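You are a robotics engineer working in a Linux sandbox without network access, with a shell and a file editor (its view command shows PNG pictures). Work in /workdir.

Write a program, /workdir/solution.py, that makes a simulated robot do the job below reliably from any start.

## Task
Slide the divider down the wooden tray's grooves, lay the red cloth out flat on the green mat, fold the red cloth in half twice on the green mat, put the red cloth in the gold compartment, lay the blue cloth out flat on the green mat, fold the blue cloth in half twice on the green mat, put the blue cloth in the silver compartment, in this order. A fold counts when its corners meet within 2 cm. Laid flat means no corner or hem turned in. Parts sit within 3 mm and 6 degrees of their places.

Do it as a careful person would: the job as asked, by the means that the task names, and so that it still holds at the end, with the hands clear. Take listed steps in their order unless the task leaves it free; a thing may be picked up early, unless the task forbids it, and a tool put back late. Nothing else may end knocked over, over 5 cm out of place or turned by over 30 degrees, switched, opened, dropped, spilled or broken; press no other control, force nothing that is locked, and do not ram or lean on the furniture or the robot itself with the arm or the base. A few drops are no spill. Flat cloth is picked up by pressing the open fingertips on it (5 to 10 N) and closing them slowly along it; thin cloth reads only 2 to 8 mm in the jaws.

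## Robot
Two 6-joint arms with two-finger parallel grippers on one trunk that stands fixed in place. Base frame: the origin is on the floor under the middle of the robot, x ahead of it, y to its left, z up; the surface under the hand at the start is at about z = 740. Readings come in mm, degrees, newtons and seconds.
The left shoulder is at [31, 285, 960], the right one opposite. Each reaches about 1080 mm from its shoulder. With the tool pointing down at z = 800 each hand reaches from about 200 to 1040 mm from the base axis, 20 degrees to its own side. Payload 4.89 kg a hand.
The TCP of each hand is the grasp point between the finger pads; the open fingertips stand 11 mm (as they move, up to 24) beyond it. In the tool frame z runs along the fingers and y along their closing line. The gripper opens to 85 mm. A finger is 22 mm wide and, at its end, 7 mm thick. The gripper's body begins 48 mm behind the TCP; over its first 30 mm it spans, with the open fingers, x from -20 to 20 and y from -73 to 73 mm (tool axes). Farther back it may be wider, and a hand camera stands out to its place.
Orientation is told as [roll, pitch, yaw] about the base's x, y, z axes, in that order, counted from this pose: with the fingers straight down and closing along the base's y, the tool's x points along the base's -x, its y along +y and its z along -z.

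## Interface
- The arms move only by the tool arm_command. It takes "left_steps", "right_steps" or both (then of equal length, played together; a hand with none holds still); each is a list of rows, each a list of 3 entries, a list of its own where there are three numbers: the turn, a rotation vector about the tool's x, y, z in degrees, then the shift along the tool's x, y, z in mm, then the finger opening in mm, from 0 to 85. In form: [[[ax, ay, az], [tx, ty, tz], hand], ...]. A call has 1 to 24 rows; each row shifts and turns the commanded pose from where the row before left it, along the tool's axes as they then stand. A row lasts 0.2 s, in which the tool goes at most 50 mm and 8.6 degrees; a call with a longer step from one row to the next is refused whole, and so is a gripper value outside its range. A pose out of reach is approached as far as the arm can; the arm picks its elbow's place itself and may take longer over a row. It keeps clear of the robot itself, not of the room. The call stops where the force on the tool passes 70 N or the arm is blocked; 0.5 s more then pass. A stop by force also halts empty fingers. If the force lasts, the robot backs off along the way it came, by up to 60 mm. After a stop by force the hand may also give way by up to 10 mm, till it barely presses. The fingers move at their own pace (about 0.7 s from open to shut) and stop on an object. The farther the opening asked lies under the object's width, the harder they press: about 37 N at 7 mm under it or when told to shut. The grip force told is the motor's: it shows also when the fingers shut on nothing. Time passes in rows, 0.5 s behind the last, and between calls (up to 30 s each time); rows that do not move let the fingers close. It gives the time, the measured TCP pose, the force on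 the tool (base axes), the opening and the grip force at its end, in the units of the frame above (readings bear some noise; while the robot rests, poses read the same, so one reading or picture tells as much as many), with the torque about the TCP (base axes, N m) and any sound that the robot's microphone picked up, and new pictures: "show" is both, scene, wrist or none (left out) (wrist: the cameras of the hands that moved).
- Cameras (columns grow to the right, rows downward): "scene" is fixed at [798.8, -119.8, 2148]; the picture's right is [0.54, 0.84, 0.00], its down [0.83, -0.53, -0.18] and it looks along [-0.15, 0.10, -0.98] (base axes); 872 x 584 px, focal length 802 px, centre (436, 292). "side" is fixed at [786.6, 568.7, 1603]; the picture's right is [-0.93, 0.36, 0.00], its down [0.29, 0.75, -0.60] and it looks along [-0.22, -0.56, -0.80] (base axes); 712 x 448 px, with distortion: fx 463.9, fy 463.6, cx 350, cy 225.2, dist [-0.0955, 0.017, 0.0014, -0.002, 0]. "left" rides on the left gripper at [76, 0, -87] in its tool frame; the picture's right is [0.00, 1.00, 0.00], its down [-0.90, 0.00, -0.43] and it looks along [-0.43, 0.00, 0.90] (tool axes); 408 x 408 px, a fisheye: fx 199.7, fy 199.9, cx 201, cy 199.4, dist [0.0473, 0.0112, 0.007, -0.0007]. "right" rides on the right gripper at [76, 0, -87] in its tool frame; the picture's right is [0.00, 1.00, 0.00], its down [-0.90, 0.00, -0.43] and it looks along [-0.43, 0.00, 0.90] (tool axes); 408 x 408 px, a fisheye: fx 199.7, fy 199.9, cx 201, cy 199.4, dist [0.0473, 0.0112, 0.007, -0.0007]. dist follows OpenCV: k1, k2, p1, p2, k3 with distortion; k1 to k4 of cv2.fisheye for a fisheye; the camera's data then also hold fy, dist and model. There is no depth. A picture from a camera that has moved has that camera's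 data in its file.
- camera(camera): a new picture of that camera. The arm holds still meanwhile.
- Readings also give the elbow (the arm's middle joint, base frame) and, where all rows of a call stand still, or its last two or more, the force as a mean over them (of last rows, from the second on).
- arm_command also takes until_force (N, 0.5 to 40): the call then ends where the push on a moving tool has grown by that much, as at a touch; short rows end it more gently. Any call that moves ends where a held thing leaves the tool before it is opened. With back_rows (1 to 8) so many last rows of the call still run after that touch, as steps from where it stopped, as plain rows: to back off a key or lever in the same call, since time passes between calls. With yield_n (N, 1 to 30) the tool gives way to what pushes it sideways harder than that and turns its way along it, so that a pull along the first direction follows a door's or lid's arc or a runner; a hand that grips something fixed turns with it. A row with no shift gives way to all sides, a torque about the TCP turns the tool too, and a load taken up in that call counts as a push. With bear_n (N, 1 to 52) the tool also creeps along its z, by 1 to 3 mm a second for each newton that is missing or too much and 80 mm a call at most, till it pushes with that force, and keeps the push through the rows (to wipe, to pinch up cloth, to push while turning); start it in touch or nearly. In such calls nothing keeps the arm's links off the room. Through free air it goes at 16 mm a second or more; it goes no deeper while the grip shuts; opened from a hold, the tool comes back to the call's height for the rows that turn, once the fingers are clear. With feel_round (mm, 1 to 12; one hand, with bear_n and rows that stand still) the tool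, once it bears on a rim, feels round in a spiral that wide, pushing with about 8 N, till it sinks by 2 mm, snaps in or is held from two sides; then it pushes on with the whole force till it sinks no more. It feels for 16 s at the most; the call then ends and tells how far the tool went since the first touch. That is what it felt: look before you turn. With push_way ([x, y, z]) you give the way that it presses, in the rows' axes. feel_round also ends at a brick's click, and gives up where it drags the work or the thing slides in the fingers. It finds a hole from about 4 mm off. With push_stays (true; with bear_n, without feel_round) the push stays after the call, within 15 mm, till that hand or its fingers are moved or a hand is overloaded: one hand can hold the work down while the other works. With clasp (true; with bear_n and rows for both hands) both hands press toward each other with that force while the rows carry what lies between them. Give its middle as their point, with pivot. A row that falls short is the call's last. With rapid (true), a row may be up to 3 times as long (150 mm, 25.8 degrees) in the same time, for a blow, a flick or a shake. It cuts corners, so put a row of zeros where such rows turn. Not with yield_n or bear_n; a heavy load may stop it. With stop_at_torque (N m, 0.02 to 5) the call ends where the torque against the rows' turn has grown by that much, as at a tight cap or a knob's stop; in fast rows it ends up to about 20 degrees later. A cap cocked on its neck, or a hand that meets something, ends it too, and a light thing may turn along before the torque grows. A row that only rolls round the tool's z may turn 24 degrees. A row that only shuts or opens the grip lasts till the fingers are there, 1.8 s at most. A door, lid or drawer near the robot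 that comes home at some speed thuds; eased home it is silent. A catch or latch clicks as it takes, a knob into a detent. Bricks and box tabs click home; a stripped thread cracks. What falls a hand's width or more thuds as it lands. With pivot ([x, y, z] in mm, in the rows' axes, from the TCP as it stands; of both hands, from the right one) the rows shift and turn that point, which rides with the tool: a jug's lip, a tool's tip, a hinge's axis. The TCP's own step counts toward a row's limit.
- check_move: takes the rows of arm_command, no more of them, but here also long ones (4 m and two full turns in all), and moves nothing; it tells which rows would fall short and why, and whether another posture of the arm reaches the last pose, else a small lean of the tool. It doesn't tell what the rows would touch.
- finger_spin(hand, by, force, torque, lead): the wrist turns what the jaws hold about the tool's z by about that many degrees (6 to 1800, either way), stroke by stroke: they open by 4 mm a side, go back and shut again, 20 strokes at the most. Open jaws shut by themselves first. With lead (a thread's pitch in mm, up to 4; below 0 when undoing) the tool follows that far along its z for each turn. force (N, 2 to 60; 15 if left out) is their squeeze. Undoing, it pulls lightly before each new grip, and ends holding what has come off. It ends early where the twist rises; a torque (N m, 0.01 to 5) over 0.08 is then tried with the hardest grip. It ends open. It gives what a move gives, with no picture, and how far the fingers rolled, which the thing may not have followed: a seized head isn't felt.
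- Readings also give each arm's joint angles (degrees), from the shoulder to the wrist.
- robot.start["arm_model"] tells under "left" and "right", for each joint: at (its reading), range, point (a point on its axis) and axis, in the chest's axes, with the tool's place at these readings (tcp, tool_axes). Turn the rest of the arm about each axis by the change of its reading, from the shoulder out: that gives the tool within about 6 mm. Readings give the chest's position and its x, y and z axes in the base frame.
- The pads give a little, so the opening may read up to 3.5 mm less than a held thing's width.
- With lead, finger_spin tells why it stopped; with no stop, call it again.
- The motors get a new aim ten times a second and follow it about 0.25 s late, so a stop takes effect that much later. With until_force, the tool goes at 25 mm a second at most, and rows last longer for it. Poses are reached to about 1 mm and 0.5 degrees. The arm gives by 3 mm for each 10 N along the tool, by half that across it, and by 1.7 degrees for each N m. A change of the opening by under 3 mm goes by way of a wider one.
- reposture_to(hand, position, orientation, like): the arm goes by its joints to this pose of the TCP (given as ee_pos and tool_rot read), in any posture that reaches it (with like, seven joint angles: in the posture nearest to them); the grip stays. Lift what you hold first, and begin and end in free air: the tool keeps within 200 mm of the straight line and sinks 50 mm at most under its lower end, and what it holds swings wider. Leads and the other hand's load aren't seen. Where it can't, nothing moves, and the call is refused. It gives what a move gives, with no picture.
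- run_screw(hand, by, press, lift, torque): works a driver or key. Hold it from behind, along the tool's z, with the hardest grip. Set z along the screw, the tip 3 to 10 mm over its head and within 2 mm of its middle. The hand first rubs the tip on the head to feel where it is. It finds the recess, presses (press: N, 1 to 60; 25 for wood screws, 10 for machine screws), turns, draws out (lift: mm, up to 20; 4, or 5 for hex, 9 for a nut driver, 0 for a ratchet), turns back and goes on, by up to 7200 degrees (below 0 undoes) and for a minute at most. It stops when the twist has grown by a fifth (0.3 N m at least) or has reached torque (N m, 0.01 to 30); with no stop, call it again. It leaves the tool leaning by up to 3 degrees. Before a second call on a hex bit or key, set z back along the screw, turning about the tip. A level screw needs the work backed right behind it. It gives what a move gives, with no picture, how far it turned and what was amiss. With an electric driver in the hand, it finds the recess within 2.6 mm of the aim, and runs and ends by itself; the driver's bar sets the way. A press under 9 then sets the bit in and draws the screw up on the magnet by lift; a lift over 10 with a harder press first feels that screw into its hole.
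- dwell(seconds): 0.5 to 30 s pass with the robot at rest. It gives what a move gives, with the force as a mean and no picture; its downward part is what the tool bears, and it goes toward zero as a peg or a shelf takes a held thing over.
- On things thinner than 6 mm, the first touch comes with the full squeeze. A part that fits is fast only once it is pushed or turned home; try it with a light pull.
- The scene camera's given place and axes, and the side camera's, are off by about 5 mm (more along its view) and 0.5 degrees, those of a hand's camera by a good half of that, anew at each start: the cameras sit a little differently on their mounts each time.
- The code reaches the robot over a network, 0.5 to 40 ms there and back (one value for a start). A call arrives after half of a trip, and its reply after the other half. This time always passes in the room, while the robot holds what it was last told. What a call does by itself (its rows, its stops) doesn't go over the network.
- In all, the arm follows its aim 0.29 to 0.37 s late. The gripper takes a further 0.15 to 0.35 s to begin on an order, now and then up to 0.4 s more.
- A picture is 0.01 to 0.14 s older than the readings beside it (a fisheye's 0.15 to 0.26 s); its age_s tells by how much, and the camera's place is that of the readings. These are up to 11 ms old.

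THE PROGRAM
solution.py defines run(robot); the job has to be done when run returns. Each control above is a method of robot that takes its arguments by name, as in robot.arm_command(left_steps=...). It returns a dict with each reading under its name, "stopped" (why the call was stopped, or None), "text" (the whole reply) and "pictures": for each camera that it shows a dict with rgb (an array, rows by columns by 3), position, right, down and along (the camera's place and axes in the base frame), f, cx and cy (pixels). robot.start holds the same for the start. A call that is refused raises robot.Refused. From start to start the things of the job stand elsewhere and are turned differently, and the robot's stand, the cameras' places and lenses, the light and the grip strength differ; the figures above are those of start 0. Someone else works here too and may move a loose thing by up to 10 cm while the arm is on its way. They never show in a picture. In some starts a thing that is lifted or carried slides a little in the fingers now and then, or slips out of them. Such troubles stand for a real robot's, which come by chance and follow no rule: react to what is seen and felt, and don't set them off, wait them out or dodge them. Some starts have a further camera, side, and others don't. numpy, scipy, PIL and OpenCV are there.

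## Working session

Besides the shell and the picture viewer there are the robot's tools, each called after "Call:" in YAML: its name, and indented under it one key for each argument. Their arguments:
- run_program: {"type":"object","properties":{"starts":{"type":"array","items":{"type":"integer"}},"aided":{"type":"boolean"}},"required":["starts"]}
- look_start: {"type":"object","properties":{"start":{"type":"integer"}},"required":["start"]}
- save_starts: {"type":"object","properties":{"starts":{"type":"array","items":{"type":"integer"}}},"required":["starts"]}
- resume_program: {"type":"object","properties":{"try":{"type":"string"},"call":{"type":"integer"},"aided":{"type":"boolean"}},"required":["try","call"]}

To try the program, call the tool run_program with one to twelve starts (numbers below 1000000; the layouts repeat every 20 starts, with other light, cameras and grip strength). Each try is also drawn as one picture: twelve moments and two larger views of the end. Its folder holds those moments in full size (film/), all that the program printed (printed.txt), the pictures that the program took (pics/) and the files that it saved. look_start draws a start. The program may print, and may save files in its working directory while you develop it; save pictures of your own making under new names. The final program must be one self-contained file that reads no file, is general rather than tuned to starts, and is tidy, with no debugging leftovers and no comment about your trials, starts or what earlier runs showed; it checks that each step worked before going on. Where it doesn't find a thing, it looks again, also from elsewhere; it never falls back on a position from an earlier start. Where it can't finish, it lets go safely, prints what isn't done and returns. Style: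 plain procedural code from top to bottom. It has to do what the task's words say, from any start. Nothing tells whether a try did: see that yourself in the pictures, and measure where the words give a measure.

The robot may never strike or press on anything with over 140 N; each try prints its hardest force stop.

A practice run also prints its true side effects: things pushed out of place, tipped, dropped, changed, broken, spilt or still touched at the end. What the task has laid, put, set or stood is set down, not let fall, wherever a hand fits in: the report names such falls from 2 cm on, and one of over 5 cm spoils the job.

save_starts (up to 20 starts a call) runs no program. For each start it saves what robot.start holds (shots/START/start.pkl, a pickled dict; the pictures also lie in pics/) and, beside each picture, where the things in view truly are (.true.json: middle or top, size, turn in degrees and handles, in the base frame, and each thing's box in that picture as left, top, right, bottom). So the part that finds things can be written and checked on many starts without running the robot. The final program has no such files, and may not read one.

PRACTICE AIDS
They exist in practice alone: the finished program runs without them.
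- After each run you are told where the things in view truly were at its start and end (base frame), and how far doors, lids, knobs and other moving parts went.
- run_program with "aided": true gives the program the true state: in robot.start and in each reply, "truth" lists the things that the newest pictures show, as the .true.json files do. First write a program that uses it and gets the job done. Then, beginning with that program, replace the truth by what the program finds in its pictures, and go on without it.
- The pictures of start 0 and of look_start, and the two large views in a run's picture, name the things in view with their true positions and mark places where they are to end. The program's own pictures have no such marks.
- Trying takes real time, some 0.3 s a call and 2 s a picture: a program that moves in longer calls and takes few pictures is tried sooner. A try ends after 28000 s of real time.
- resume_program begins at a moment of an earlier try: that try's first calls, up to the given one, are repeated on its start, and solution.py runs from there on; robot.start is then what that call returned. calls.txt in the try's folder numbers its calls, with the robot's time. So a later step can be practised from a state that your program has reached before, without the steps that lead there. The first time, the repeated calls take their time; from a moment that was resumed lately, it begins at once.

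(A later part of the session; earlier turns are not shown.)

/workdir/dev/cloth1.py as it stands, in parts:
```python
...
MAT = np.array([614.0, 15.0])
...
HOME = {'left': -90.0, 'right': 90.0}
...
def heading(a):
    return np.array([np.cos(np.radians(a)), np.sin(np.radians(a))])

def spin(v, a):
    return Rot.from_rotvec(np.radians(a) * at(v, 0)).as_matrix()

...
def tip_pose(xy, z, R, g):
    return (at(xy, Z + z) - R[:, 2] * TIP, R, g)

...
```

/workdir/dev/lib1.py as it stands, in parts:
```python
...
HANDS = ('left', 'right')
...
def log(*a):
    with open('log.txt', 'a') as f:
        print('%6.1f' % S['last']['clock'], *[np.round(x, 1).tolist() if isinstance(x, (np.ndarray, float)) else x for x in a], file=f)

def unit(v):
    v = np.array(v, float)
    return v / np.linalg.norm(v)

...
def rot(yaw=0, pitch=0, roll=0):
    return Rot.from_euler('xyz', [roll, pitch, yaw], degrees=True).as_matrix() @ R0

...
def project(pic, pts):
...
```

View /workdir/pics/a.png

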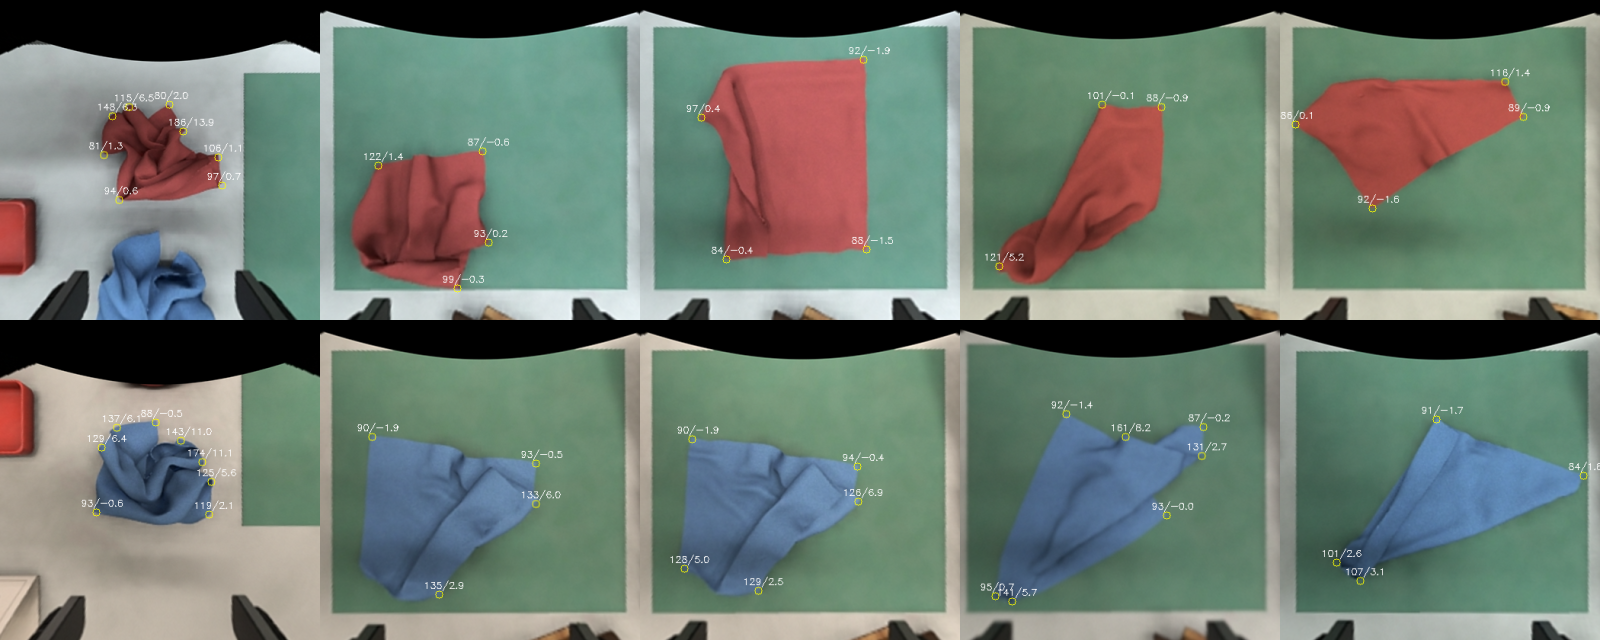

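```bash
cd /workdir && python3 - <<'E'
import glob,re
for f in sorted(glob.glob('runs/008_*/log.txt')):
    L=open(f).read().splitlines()
    for i,l in enumerate(L):
        if 'PINCH' in l and max(eval(l.split('PINCH')[1]))>3.5:
            def sh(x): return x[:7]+' '+' '.join(re.findall(r'f\[[^\]]*\] o[\d.-]+ g\d+',x))+(' '+x.split('EXTRA')[1][:70] if 'EXTRA' in x else '')
            print(f[5:15],sh(L[i-2]),'=>',sh(L[i-1]),'=>',sh(L[i+1]))
E
sed -n 1,12p runs/008_start6/calls.txt | cut -c1-200; cat dev/t1.py
```

```text
008_start1    7.9  f[0, 0, 2] o32.1 g1 =>   15.6  f[0, 0, 7] o8.3 g4 =>   16.9  f[0, -1, -1] o0.0 g11  stopped in row 4 (right hand): the held thing left the tool; the comm
008_start1   39.2  f[0, 0, 2] o33.1 g1 =>   41.9  f[0, -1, 7] o10.1 g20 =>   45.9  f[-1, 0, -1] o7.6 g15
008_start1   64.2  f[0, 0, 2] o28.4 g0 f[0, 0, 3] o27.5 g0 =>   72.0  f[-1, -1, 7] o5.6 g2 f[0, 1, 7] o5.6 g2 =>   73.2  f[-1, 0, 1] o0.1 g17 f[-1, 0, 1] o0.0 g16  stopped in row 4 (right hand): the held thing left the tool; the comm
008_start1  153.1  f[0, 1, 4] o32.5 g0 =>  160.3  f[0, -1, 7] o7.9 g8 =>  163.7  f[1, 0, -1] o2.0 g20
008_start2   31.6  f[0, 1, 4] o27.8 g1 f[-1, -1, 6] o28.7 g0 =>   38.8  f[1, 0, 7] o2.6 g2 f[-1, 0, 7] o4.0 g2 =>   42.1  f[0, 0, 1] o1.7 g21 f[0, 0, 0] o2.7 g20
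008_start4   97.5  f[-1, 0, 4] o28.7 g0 f[-1, 0, 5] o28.3 g0 =>  104.5  f[0, -10, 7] o7.5 g7 f[-1, 10, 7] o7.7 g9 =>  105.6  f[2, 0, -4] o0.0 g21 f[3, -1, -4] o1.7 g33  stopped in row 3 (left hand): the held thing left the tool; the comma
008_start5   86.6  f[0, 0, 2] o32.2 g0 =>   94.9  f[0, 1, 7] o4.4 g4 =>   98.3  f[0, 0, -1] o1.6 g34
008_start6    8.4  f[0, 0, 1] o31.5 g0 =>   16.6  f[0, -1, 7] o6.0 g8 =>   21.6  f[0, 0, 0] o1.8 g43
008_start6  179.0  f[0, 0, 3] o36.3 g1 =>  186.7  f[-1, -1, 10] o6.6 g6 =>  191.2  f[0, 1, 0] o1.9 g43
008_start7   36.3  f[0, 0, 3] o27.8 g0 f[-1, -1, 5] o28.2 g1 =>   40.1  f[-1, -2, 7] o1.8 g30 f[1, 1, 7] o8.2 g26 =>   43.6  f[1, 0, 0] o1.3 g31 f[0, 0, 0] o2.1 g7
008_start7   97.1  f[0, 0, 1] o28.2 g0 f[0, 0, 2] o28.4 g0 =>  104.7  f[-1, -5, 7] o1.8 g26 f[0, 3, 7] o5.8 g6 =>  108.2  f[-1, 0, 0] o1.8 g26 f[-1, 0, 0] o1.8 g31
008_start7  128.0  f[-1, 1, 5] o28.7 g0 f[0, 0, 1] o28.4 g1 =>  140.0  f[0, -7, 7] o7.7 g6 f[0, 6, 7] o7.4 g7 =>  141.2  f[1, 0, -2] o0.0 g19 f[1, -1, -3] o0.0 g24  stopped in row 4 (left hand): the held thing left the tool; the comma
008_start7  160.7  f[0, 0, 2] o28.5 g0 f[-1, 0, 6] o28.5 g0 =>  173.1  f[0, -3, 7] o6.1 g5 f[0, 3, 7] o6.5 g6 =>  174.4  f[3, 0, -3] o1.4 g31 f[2, 0, -3] o0.0 g22  stopped in row 5 (right hand): the held thing left the tool; the comm
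008_start8    8.3  f[0, 0, 1] o32.1 g0 =>   16.2  f[-1, 0, 7] o7.4 g8 =>   20.4  f[0, 0, 0] o2.0 g30
1 2.3 s arm_command
2 2.3 s camera
3 4.4 s arm_command
4 5.9 s arm_command
5 7.3 s arm_command
6 8.4 s arm_command
7 16.6 s arm_command
8 21.6 s arm_command
9 24.2 s arm_command
10 27.7 s arm_command
11 28.8 s arm_command
12 30.8 s arm_command
from lib1 import *
from scipy.optimize import least_squares
from scipy.ndimage import map_coordinates
def fixed(pic,c):
    R=pic['tcp'][1]
    Q=R@Rot.from_rotvec(np.radians(c[3:])).as_matrix()@R.T
    return dict(pic,position=pic['position']+R@c[:3],right=Q@pic['right'],down=Q@pic['down'],along=Q@pic['along'])
def rays(pic,uv):
    u=(uv[...,0]-pic['cx'])/pic['f'];v=(uv[...,1]-pic['cy'])/pic['fy']
    r=np.maximum(np.hypot(u,v),1e-9);t=r.copy();k=pic['dist']
    for _ in range(12): t=r/(1+k[0]*t**2+k[1]*t**4+k[2]*t**6+k[3]*t**8)
    s=np.sin(t)/r
    return (u*s)[...,None]*pic['right']+(v*s)[...,None]*pic['down']+np.cos(t)[...,None]*pic['along']
def hit(pic,uv,z):
    d=rays(pic,uv);return pic['position']+d*((z-pic['position'][2])/d[...,2])[...,None]
C=np.array([[439,-180],[789,-180],[789,210],[439,210.]])
for s in (0,2,4):
    D=pickle.load(open(f'../runs/004_start{s}/D.pkl','rb'))
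    for H in 'LR':
        obs=[]
        for i in range(4):
            pic=D[H+str(i)]
            im=pic['rgb'].astype(float); g=(im[...,1]-im[...,0])/(im.sum(2)+30)
            for e in range(4):
                a,b=C[e],C[(e+1)%4];n=unit([b[1]-a[1],a[0]-b[0]])
                for t in np.linspace(.05,.95,25):
                    o=np.arange(-14,14.1,.5)
                    P=np.c_[(a+t*(b-a))+o[:,None]*n,np.full(len(o),741.)]
                    uv=project(pic,P)
                    if uv.min()<3 or uv.max()>404: continue
                    v=map_coordinates(g,uv[:,::-1].T,order=1);br=map_coordinates(im.sum(2),uv[:,::-1].T,order=1)
                    if br.min()<130 or v[:6].mean()-v[-6:].mean()<.08 or abs(v[-6:].mean())>.04: continue
                    w=map_coordinates(im[...,0],uv[:,::-1].T,order=1)
                    gr=np.gradient(w);k=gr.argmax();sl=slice(max(k-5,0),k+6)
                    oo=(o[sl]*gr[sl].clip(0)**2).sum()/(gr[sl].clip(0)**2).sum()
                    obs.append((i,e,project(pic,np.r_[a+t*(b-a)+oo*n,741.]),oo))
        I=np.array([o[0] for o in obs]);E=np.array([o[1] for o in obs]);U=np.array([o[2] for o in obs])
        def res(x,free):
            out=[]
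            for i in range(4):
                P=hit(fixed(D[H+str(i)],x[:6]),U[I==i],741.)[:,:2]
                e=E[I==i]
                if free:
                    th=x[10]/200;P=(P-[614,15])@np.array([[np.cos(th),np.sin(th)],[-np.sin(th),np.cos(th)]])+[614,15]
                ed=np.array([-180,789,210,439.])+(x[6:10] if free else 0)
                out.append(np.where(e%2==0,P[:,1],P[:,0])-ed[e])
            return np.concatenate(out)
        r=least_squares(res,np.zeros(6),args=(False,),loss='soft_l1',f_scale=.5)
        r2=least_squares(res,np.zeros(11),args=(True,),loss='soft_l1',f_scale=.5)
        print(s,H,len(obs),'raw rms %.2f'%np.std([o[3] for o in obs]),'known',r.x.round(2),'%.2f'%np.median(abs(r.fun)),'\n      free',r2.x.round(2),'%.2f'%np.median(abs(r2.fun)))
    p=D['L0'];print(p['tcp'][1].T@(p['position']-p['tcp'][0]),p['tcp'][1].T@p['along'],p['f'],p['cx'],p['cy'])
```

```bash
cd /workdir/dev && cat > ik.py <<'E'
from lib1 import *
from scipy.optimize import least_squares
ST=pickle.load(open('/workdir/shots/0/start.pkl','rb'))
def fk(h,q):
    m=ST['arm_model'][h]; T=np.eye(4)
    for a,p,ax,x in zip(m['at'],m['point'],m['axis'],q):
        M=np.eye(4); M[:3,:3]=Rot.from_rotvec(np.radians(x-a)*np.array(ax)).as_matrix(); M[:3,3]=p-M[:3,:3]@p; T=T@M
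    return T[:3,:3]@m['tcp']+T[:3,3]+[0,0,960],T[:3,:3]@np.array(m['tool_axes']).T
def ik(h,p,R,q0=None):
    q0=np.array(ST['arm_model'][h]['at'] if q0 is None else q0,float)
    p0,Ra=fk(h,q0); w=Rot.from_matrix(R@Ra.T).as_rotvec()
    for f in (.25,.5,.75,1):
        pt=p0+(np.array(p)-p0)*f; Rt=Rot.from_rotvec(w*f).as_matrix()@Ra
        def res(q):
            a,B=fk(h,q); return np.r_[a-pt,200*Rot.from_matrix(B.T@Rt).as_rotvec(),q[2]]
        r=least_squares(res,q0); q0=r.x
    return q0,np.linalg.norm(r.fun)
E
python3 - <<'E'
from ik import *
exec(open('cloth1.py').read())
print(ST['arm_model']['left']['range'])
for delta in (0,25,35,45):
  for tilt in (0,30,45,60,-30,-45):
    out=[]
    for h,s in zip(HANDS,(1,-1)):
        e=heading(90+delta); d=heading(delta)
        R=spin(e,tilt)@rot(HOME[h]+delta)
        p,_,_=tip_pose(MAT+d*50*np.sign(tilt+.1)+s*e*115,11,R,0)
        q,_=ik(h,p+[0,0,100],rot(HOME[h]/2)); q,err=ik(h,p,R,q)
        out.append((q.round().astype(int).tolist(),round(err)))
    print(delta,tilt,out, R[:,2].round(2))
E
```

```text
[[-170.0, 170.0], [-95.0, 112.0], [0.0, 0.0], [2.0, 164.0], [-66.0, 273.0], [-170.0, 170.0], [-175.0, 175.0]]
0 0 [([14, 40, 0, 94, 133, 90, -76], 0), ([17, 41, 0, 91, 132, 90, -73], 0)] [ 0.  0. -1.]
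0 30 [([12, 54, 0, 63, 87, 84, -80], 0), ([14, 56, 0, 60, 86, 83, -78], 0)] [-0.5   0.   -0.87]
0 45 [([11, 66, 0, 42, 63, 82, -82], 0), ([13, 68, 0, 37, 61, 81, -81], 0)] [-0.71  0.   -0.71]
0 60 [([10, 89, 0, 0, 30, 81, -85], 4), ([12, 89, 0, 0, 32, 79, -83], 11)] [-0.87  0.   -0.5 ]
0 -30 [([22, 35, 0, 127, 190, 101, -71], 0), ([25, 36, 0, 124, 188, 102, -68], 0)] [ 0.5  -0.   -0.87]
0 -45 [([24, 44, 0, 130, 217, 107, -72], 0), ([28, 45, 0, 127, 213, 109, -69], 0)] [ 0.71 -0.   -0.71]
25 0 [([14, 34, 0, 104, 138, 90, -51], 0), ([18, 47, 0, 80, 126, 90, -97], 0)] [ 0.  0. -1.]
25 30 [([7, 44, 0, 84, 102, 74, -61], 0), ([19, 67, 0, 36, 74, 93, -95], 0)] [-0.45 -0.21 -0.87]
25 45 [([5, 52, 0, 72, 83, 69, -68], 0), ([19, 86, 0, 0, 45, 94, -94], 19)] [-0.64 -0.3  -0.71]
25 60 [([4, 62, 0, 58, 63, 66, -75], 0), ([19, 87, 0, 0, 41, 94, -94], 61)] [-0.78 -0.37 -0.5 ]
25 -30 [([33, 34, 0, 122, 173, 115, -36], 0), ([15, 37, 0, 121, 188, 85, -99], 0)] [ 0.45  0.21 -0.87]
25 -45 [([39, 42, 0, 123, 189, 129, -35], 0), ([13, 45, 0, 127, 216, 82, -98], 0)] [ 0.64  0.3  -0.71]
35 0 [([15, 33, 0, 107, 140, 90, -40], 0), ([19, 49, 0, 75, 124, 90, -106], 0)] [ 0.  0. -1.]
35 30 [([6, 40, 0, 92, 108, 71, -53], 0), ([21, 72, 0, 26, 69, 97, -102], 0)] [-0.41 -0.29 -0.87]
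35 45 [([3, 47, 0, 82, 91, 64, -61], 0), ([22, 86, 0, 0, 48, 99, -100], 31)] [-0.58 -0.41 -0.71]
35 60 [([1, 55, 0, 72, 72, 59, -70], 0), ([22, 87, 0, 0, 44, 101, -100], 73)] [-0.71 -0.5  -0.5 ]
35 -30 [([36, 34, 0, 118, 163, 118, -21], 0), ([12, 38, 0, 118, 184, 79, -110], 0)] [ 0.41  0.29 -0.87]
35 -45 [([42, 40, 0, 118, 171, 134, -18], 0), ([9, 45, 0, 124, 211, 72, -109], 0)] [ 0.58  0.41 -0.71]
45 0 [([16, 31, 0, 110, 141, 90, -29], 0), ([20, 51, 0, 71, 122, 90, -115], 0)] [ 0.  0. -1.]
45 30 [([6, 37, 0, 100, 116, 67, -43], 0), ([24, 78, 0, 15, 64, 100, -109], 0)] [-0.35 -0.35 -0.87]
45 45 [([2, 42, 0, 93, 101, 59, -53], 0), ([25, 86, 0, 0, 52, 104, -107], 38)] [-0.5  -0.5  -0.71]
45 60 [([-1, 50, 0, 84, 83, 53, -64], 0), ([26, 87, 0, 0, 47, 108, -105], 79)] [-0.61 -0.61 -0.5 ]
45 -30 [([39, 35, 0, 113, 151, 120, -7], 0), ([10, 39, 0, 114, 178, 73, -121], 0)] [ 0.35  0.35 -0.87]
45 -45 [([45, 40, 0, 111, 151, 135, 0], 0), ([6, 45, 0, 119, 203, 64, -120], 0)] [ 0.5   0.5  -0.71]
```

```bash
cd /workdir && ls runs/008_start6/pics | tr '\n' ' '; python3 - <<'E'
import pickle,cv2,numpy as np
D=pickle.load(open('runs/004_start0/D.pkl','rb'))
print(D.keys())
ims=[D[k]['rgb'][...,::-1] for k in ('L0','R1','D0','D1','T0','T1','T2')]
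import glob
ims.append(cv2.imread(sorted(glob.glob('runs/008_start6/pics/*_left.png'))[2]))
cv2.imwrite('pics/a.png',np.vstack([np.hstack(ims[:4]),np.hstack(ims[4:])]))
E
```

```text
000_left.json 000_left.png 000_right.json 000_right.png 000_scene.json 000_scene.png 000_side.json 000_side.png 002_right.json 002_right.png 019_right.json 019_right.png 035_right.json 035_right.png 050_right.json 050_right.png 064_right.json 064_right.png 071_left.json 071_left.png 072_right.json 072_right.png 074_left.json 074_left.png 075_right.json 075_right.png 077_left.json 077_left.png 078_right.json 078_right.png 082_right.json 082_right.png 089_left.json 089_left.png 090_right.json 090_right.png 092_left.json 092_left.png 093_right.json 093_right.png 095_left.json 095_left.png 096_right.json 096_right.png 100_right.json 100_right.png 107_left.json 107_left.png 110_left.json 110_left.png 117_left.json 117_left.png dict_keys(['L0', 'L1', 'L2', 'L3', 'D0', 'D1', 'T0', 'T1', 'T2', 'R0', 'R1', 'R2', 'R3'])
```

View /workdir/pics/a.png

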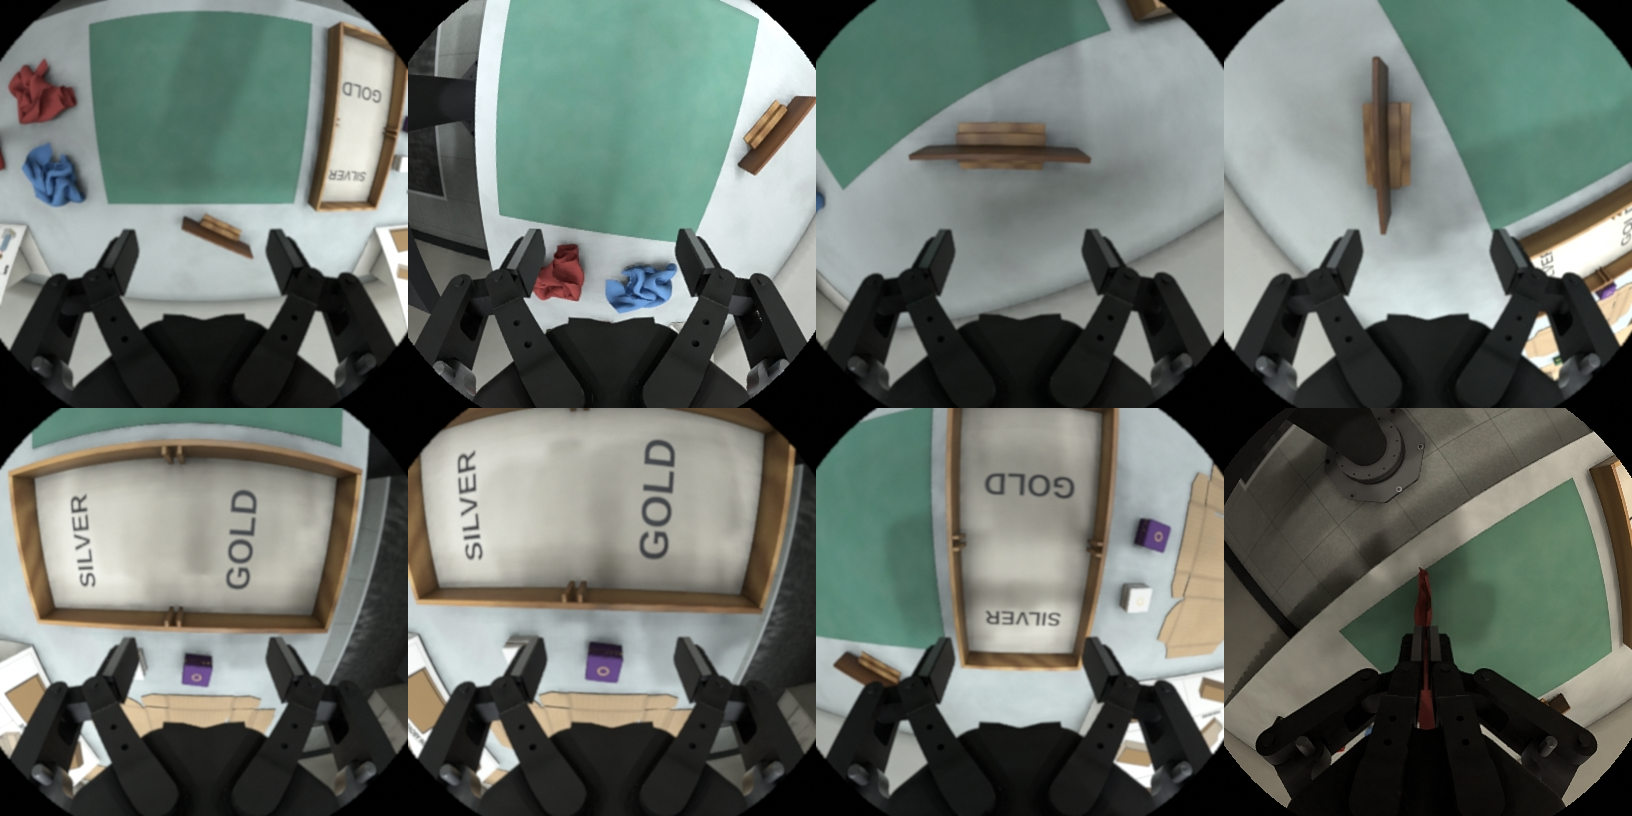

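```bash
cd /workdir/dev && cat > t2.py <<'E'
from lib1 import *
from scipy.ndimage import map_coordinates
def rays(pic,uv):
    uv=np.asarray(uv,float)
    u=(uv[...,0]-pic['cx'])/pic['f'];v=(uv[...,1]-pic['cy'])/pic['fy']
    r=np.maximum(np.hypot(u,v),1e-9);t=r.copy();k=pic['dist']
    for _ in range(12): t=r/(1+k[0]*t**2+k[1]*t**4+k[2]*t**6+k[3]*t**8)
    s=np.sin(t)/r
    return (u*s)[...,None]*pic['right']+(v*s)[...,None]*pic['down']+np.cos(t)[...,None]*np.asarray(pic['along'])
def mount(pic,p,R,opening):
    """camera offset from the fingertips' outline; sampled in the plane of the fingers' camera-side faces"""
    grey=pic['rgb'][...,1].astype(float)
    A=[];b=[];info=[]
    for s in (1,-1):
        y=s*(opening/2+3.5)
        a=np.arange(-12,12.01,.2)
        Y,Zz=np.meshgrid(y+a,11+a)
        P=p+np.stack([np.full_like(Y,11),Y,Zz],-1)@R.T
        uv=project(pic,P)
        im=map_coordinates(grey,[uv[...,1],uv[...,0]],order=1)
        bg=np.median(im[-10:]); fg=np.percentile(im[:30],15)
        if bg<fg+40 or im[-10:].std()>12: return None
        m=im<(bg+fg)/2+0.1*(bg-fg)
        w=m.sum(1)*.2
        k=np.nonzero(w>3.5)[0]
        if not len(k): return None
        k=k.max()
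        row=m[k-8]
        c=np.nonzero(row)[0].mean()
        info.append((a[k],np.interp(c,np.arange(len(a)),a),w[k-8]))
        seen=p+R@[11,y+info[-1][1],11+a[k]]
        d=unit(seen-pic['position']); M=np.eye(3)-np.outer(d,d)
        A.append(M); b.append(M@(p+R@[11,y,11]-pic['position']))
    return R.T@np.linalg.lstsq(np.vstack(A),np.concatenate(b),rcond=None)[0],np.round(info,1).tolist()
if __name__=='__main__':
    for s in (0,2,4):
        D=pickle.load(open(f'../runs/004_start{s}/D.pkl','rb'))
        for k in ('L0','L1','L2','L3','D0','D1','R0','R1','R2','R3'):
            pic=D[k]; r=mount(pic,*pic['tcp'],85)
            if r: print(s,k,r[0].round(1),r[1])
    all=[]
    for s in range(20):
        st=pickle.load(open(f'../shots/{s}/start.pkl','rb'))
        for h in HANDS:
            a=st[h+'_tool_rot']; r=mount(st['pictures'][h],np.array(st[h+'_ee_pos']),rot(a[2],a[1],a[0]),85)
            if r: all.append(r[0])
    print(len(all),np.median(all,0).round(1),np.std(all,0).round(1))
E
python3 t2.py; python3 t1.py | grep known | cut -c1-120
```

```text
0 L0 [ 3.1 -0.2 -3.9] [[-0.6, -1.9, 8.4], [-0.8, 2.3, 8.0]]
0 L1 [ 4.5 -0.7 -4. ] [[-2.0, -2.1, 8.0], [-3.0, 3.8, 7.4]]
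0 L2 [ 4.  -0.5 -4.3] [[-1.6, -2.2, 7.8], [-1.4, 3.1, 8.0]]
0 L3 [ 3.3 -0.1 -3.9] [[-0.8, -2.1, 8.4], [-1.0, 2.3, 8.0]]
0 D0 [ 3.9 -0.4 -4. ] [[-1.6, -2.2, 8.2], [-1.8, 3.0, 8.2]]
0 R0 [ 0.5 -0.9 -0.3] [[-0.4, 0.5, 8.8], [-0.4, 1.2, 8.6]]
0 R1 [ 4.4  0.4 -5.3] [[-0.6, -3.2, 5.0], [-1.8, 2.6, 4.2]]
0 R2 [ 1.9 -1.2 -0.8] [[-2.0, -0.1, 8.8], [-2.0, 2.5, 8.4]]
0 R3 [ 0.4 -0.6 -0.4] [[-0.2, 0.3, 8.8], [-0.2, 0.9, 8.8]]
2 L1 [-1.1  1.4  5.2] [[-3.2, -0.5, 8.8], [-4.0, -2.1, 8.4]]
2 L2 [-1.1  0.1  5.2] [[-3.8, 0.6, 8.6], [-3.6, -0.9, 8.8]]
2 L3 [-1.9  0.8  5.1] [[-2.4, 0.5, 9.2], [-2.4, -2.2, 9.0]]
2 D0 [-1.5  0.8  4.9] [[-2.4, 0.4, 9.0], [-3.0, -1.8, 8.6]]
2 D1 [0.4 1.5 3.4] [[-4.0, -1.8, 5.4], [-4.0, -1.2, 9.0]]
2 R1 [ 3.7  0.6 -2.7] [[-2.4, -3.0, 7.0], [-2.8, 1.9, 4.8]]
2 R2 [3.4 1.6 0.4] [[-5.8, -4.0, 8.2], [-4.8, 0.6, 8.6]]
2 R3 [ 2.6  0.9 -0. ] [[-4.0, -2.7, 8.4], [-3.4, 0.8, 8.6]]
4 L1 [ 2.  -0.7 -0.6] [[-2.2, -0.6, 8.6], [-2.4, 2.1, 8.0]]
4 L2 [ 1.8 -0.4 -1.2] [[-1.8, -1.0, 8.2], [-1.2, 1.5, 8.4]]
4 L3 [ 1.4 -0.3 -0.6] [[-1.6, -0.7, 8.8], [-1.4, 1.3, 8.4]]
4 D0 [ 1.7 -0.  -0.8] [[-1.8, -1.2, 8.6], [-1.8, 1.2, 8.6]]
4 R1 [ 3.9  0.3 -3.6] [[-1.8, -2.8, 7.8], [-2.4, 2.4, 4.6]]
4 R2 [-0.1  0.4 -1.3] [[1.2, -0.4, 8.6], [1.6, -0.5, 8.8]]
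4 R3 [ 0.3  1.4 -1. ] [[0.6, -1.6, 8.6], [0.6, -1.2, 9.0]]
15 [ 2.1  0.  -0.3] [2.8 1.  4.1]
0 L 292 raw rms 0.98 known [ 1.8  -1.83 -5.67 -0.35 -0.11  0.01] 0.37 
0 R 290 raw rms 1.74 known [-1.31 -0.51 -1.36 -0.09 -0.22  0.1 ] 0.40 
2 L 291 raw rms 2.18 known [-3.88  1.56  3.68  0.09  0.03  0.1 ] 0.41 
2 R 242 raw rms 1.10 known [ 1.27  2.15 -1.2   0.26 -0.29 -0.26] 0.46 
4 L 289 raw rms 0.70 known [-0.72 -1.77 -2.31 -0.31  0.18 -0.08] 0.32 
4 R 290 raw rms 1.83 known [-1.92 -0.72 -2.44 -0.23 -0.09 -0.07] 0.52 
```

```bash
cd /workdir/dev && python3 - <<'E'
from t2 import *
for s in (0,2,4):
    D=pickle.load(open(f'../runs/004_start{s}/D.pkl','rb'))
    for k in ('L0','L1','L2','L3','R0','R2','R3'):
        pic=D[k]; p,R=pic['tcp']
        print(s,k,(R.T@(pic['position']-p)).round(2),(R.T@pic['along']).round(4),(R.T@pic['right']).round(4),pic['cx'],pic['cy'],pic['f'])
E
```

```text
0 L0 [ 76.4  -0.4 -86. ] [-4.299e-01 -3.000e-04  9.028e-01] [-5.e-04  1.e+00  2.e-04] 201.0 199.4 199.7
0 L1 [ 75.97   0.18 -86.2 ] [-4.311e-01  2.000e-04  9.023e-01] [ 3.e-04  1.e+00 -0.e+00] 201.0 199.4 199.7
0 L2 [ 76.43  -0.31 -86.1 ] [-4.307e-01  3.000e-04  9.025e-01] [ 1.e-04  1.e+00 -4.e-04] 201.0 199.4 199.7
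0 L3 [ 76.5   -0.53 -86.2 ] [-4.302e-01 -4.000e-04  9.028e-01] [-4.e-04  1.e+00  2.e-04] 201.0 199.4 199.7
0 R0 [ 77.    0.3 -87. ] [-4.300e-01  2.000e-04  9.028e-01] [ 0.e+00  1.e+00 -3.e-04] 201.0 199.4 199.7
0 R2 [ 76.07   0.65 -86.87] [-4.305e-01  1.000e-04  9.027e-01] [-5.e-04  1.e+00 -3.e-04] 201.0 199.4 199.7
0 R3 [ 77.25   0.1  -86.97] [-4.301e-01  2.000e-04  9.028e-01] [-7.e-04  1.e+00 -6.e-04] 201.0 199.4 199.7
2 L0 [ 76.4  -0.1 -86.2] [-0.4289  0.001   0.9034] [ 1.0e-04  1.0e+00 -1.1e-03] 201.0 199.4 199.7
2 L1 [ 76.44  -0.47 -86.13] [-4.287e-01 -4.000e-04  9.035e-01] [9.e-04 1.e+00 9.e-04] 201.0 199.4 199.7
2 L2 [ 76.57   0.65 -86.03] [-4.313e-01  7.000e-04  9.023e-01] [-3.e-04  1.e+00 -8.e-04] 201.0 199.4 199.7
2 L3 [ 7.680e+01  2.000e-02 -8.593e+01] [-4.292e-01  6.000e-04  9.032e-01] [-4.e-04  1.e+00 -8.e-04] 201.0 199.4 199.7
2 R0 [ 76.    1.  -86.8] [-4.291e-01  5.000e-04  9.032e-01] [-3.e-04  1.e+00 -7.e-04] 201.0 199.4 199.7
2 R2 [ 75.3  -0.3 -87.1] [-0.4315  0.0014  0.9022] [ 2.0e-04  1.0e+00 -1.3e-03] 201.0 199.4 199.7
2 R3 [ 75.9    0.51 -86.9 ] [-0.4304  0.0017  0.9027] [ 4.0e-04  1.0e+00 -1.6e-03] 201.0 199.4 199.7
4 L0 [ 75.9   0.  -86.1] [-4.299e-01 -8.000e-04  9.028e-01] [4.0e-04 1.0e+00 1.1e-03] 201.0 199.4 199.7
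4 L1 [ 76.13   0.46 -85.97] [-4.311e-01 -9.000e-04  9.023e-01] [3.0000e-04 1.0001e+00 1.2000e-03] 201.0 199.4 199.7
4 L2 [ 76.19  -0.21 -85.63] [-4.296e-01 -2.000e-04  9.031e-01] [7.e-04 1.e+00 6.e-04] 201.0 199.4 199.7
4 L3 [ 7.605e+01 -2.000e-02 -8.587e+01] [-4.306e-01 -5.000e-04  9.027e-01] [2.e-04 1.e+00 7.e-04] 201.0 199.4 199.7
4 R0 [ 76.4  -0.9 -86.9] [-0.4295 -0.001   0.903 ] [8.0e-04 1.0e+00 1.5e-03] 201.0 199.4 199.7
4 R2 [ 77.12   0.13 -86.83] [-4.281e-01 -3.000e-04  9.037e-01] [-1.e-04  1.e+00  5.e-04] 201.0 199.4 199.7
4 R3 [ 76.81  -0.72 -87.03] [-0.43   -0.0013  0.9028] [8.0e-04 1.0e+00 1.8e-03] 201.0 199.4 199.7
```

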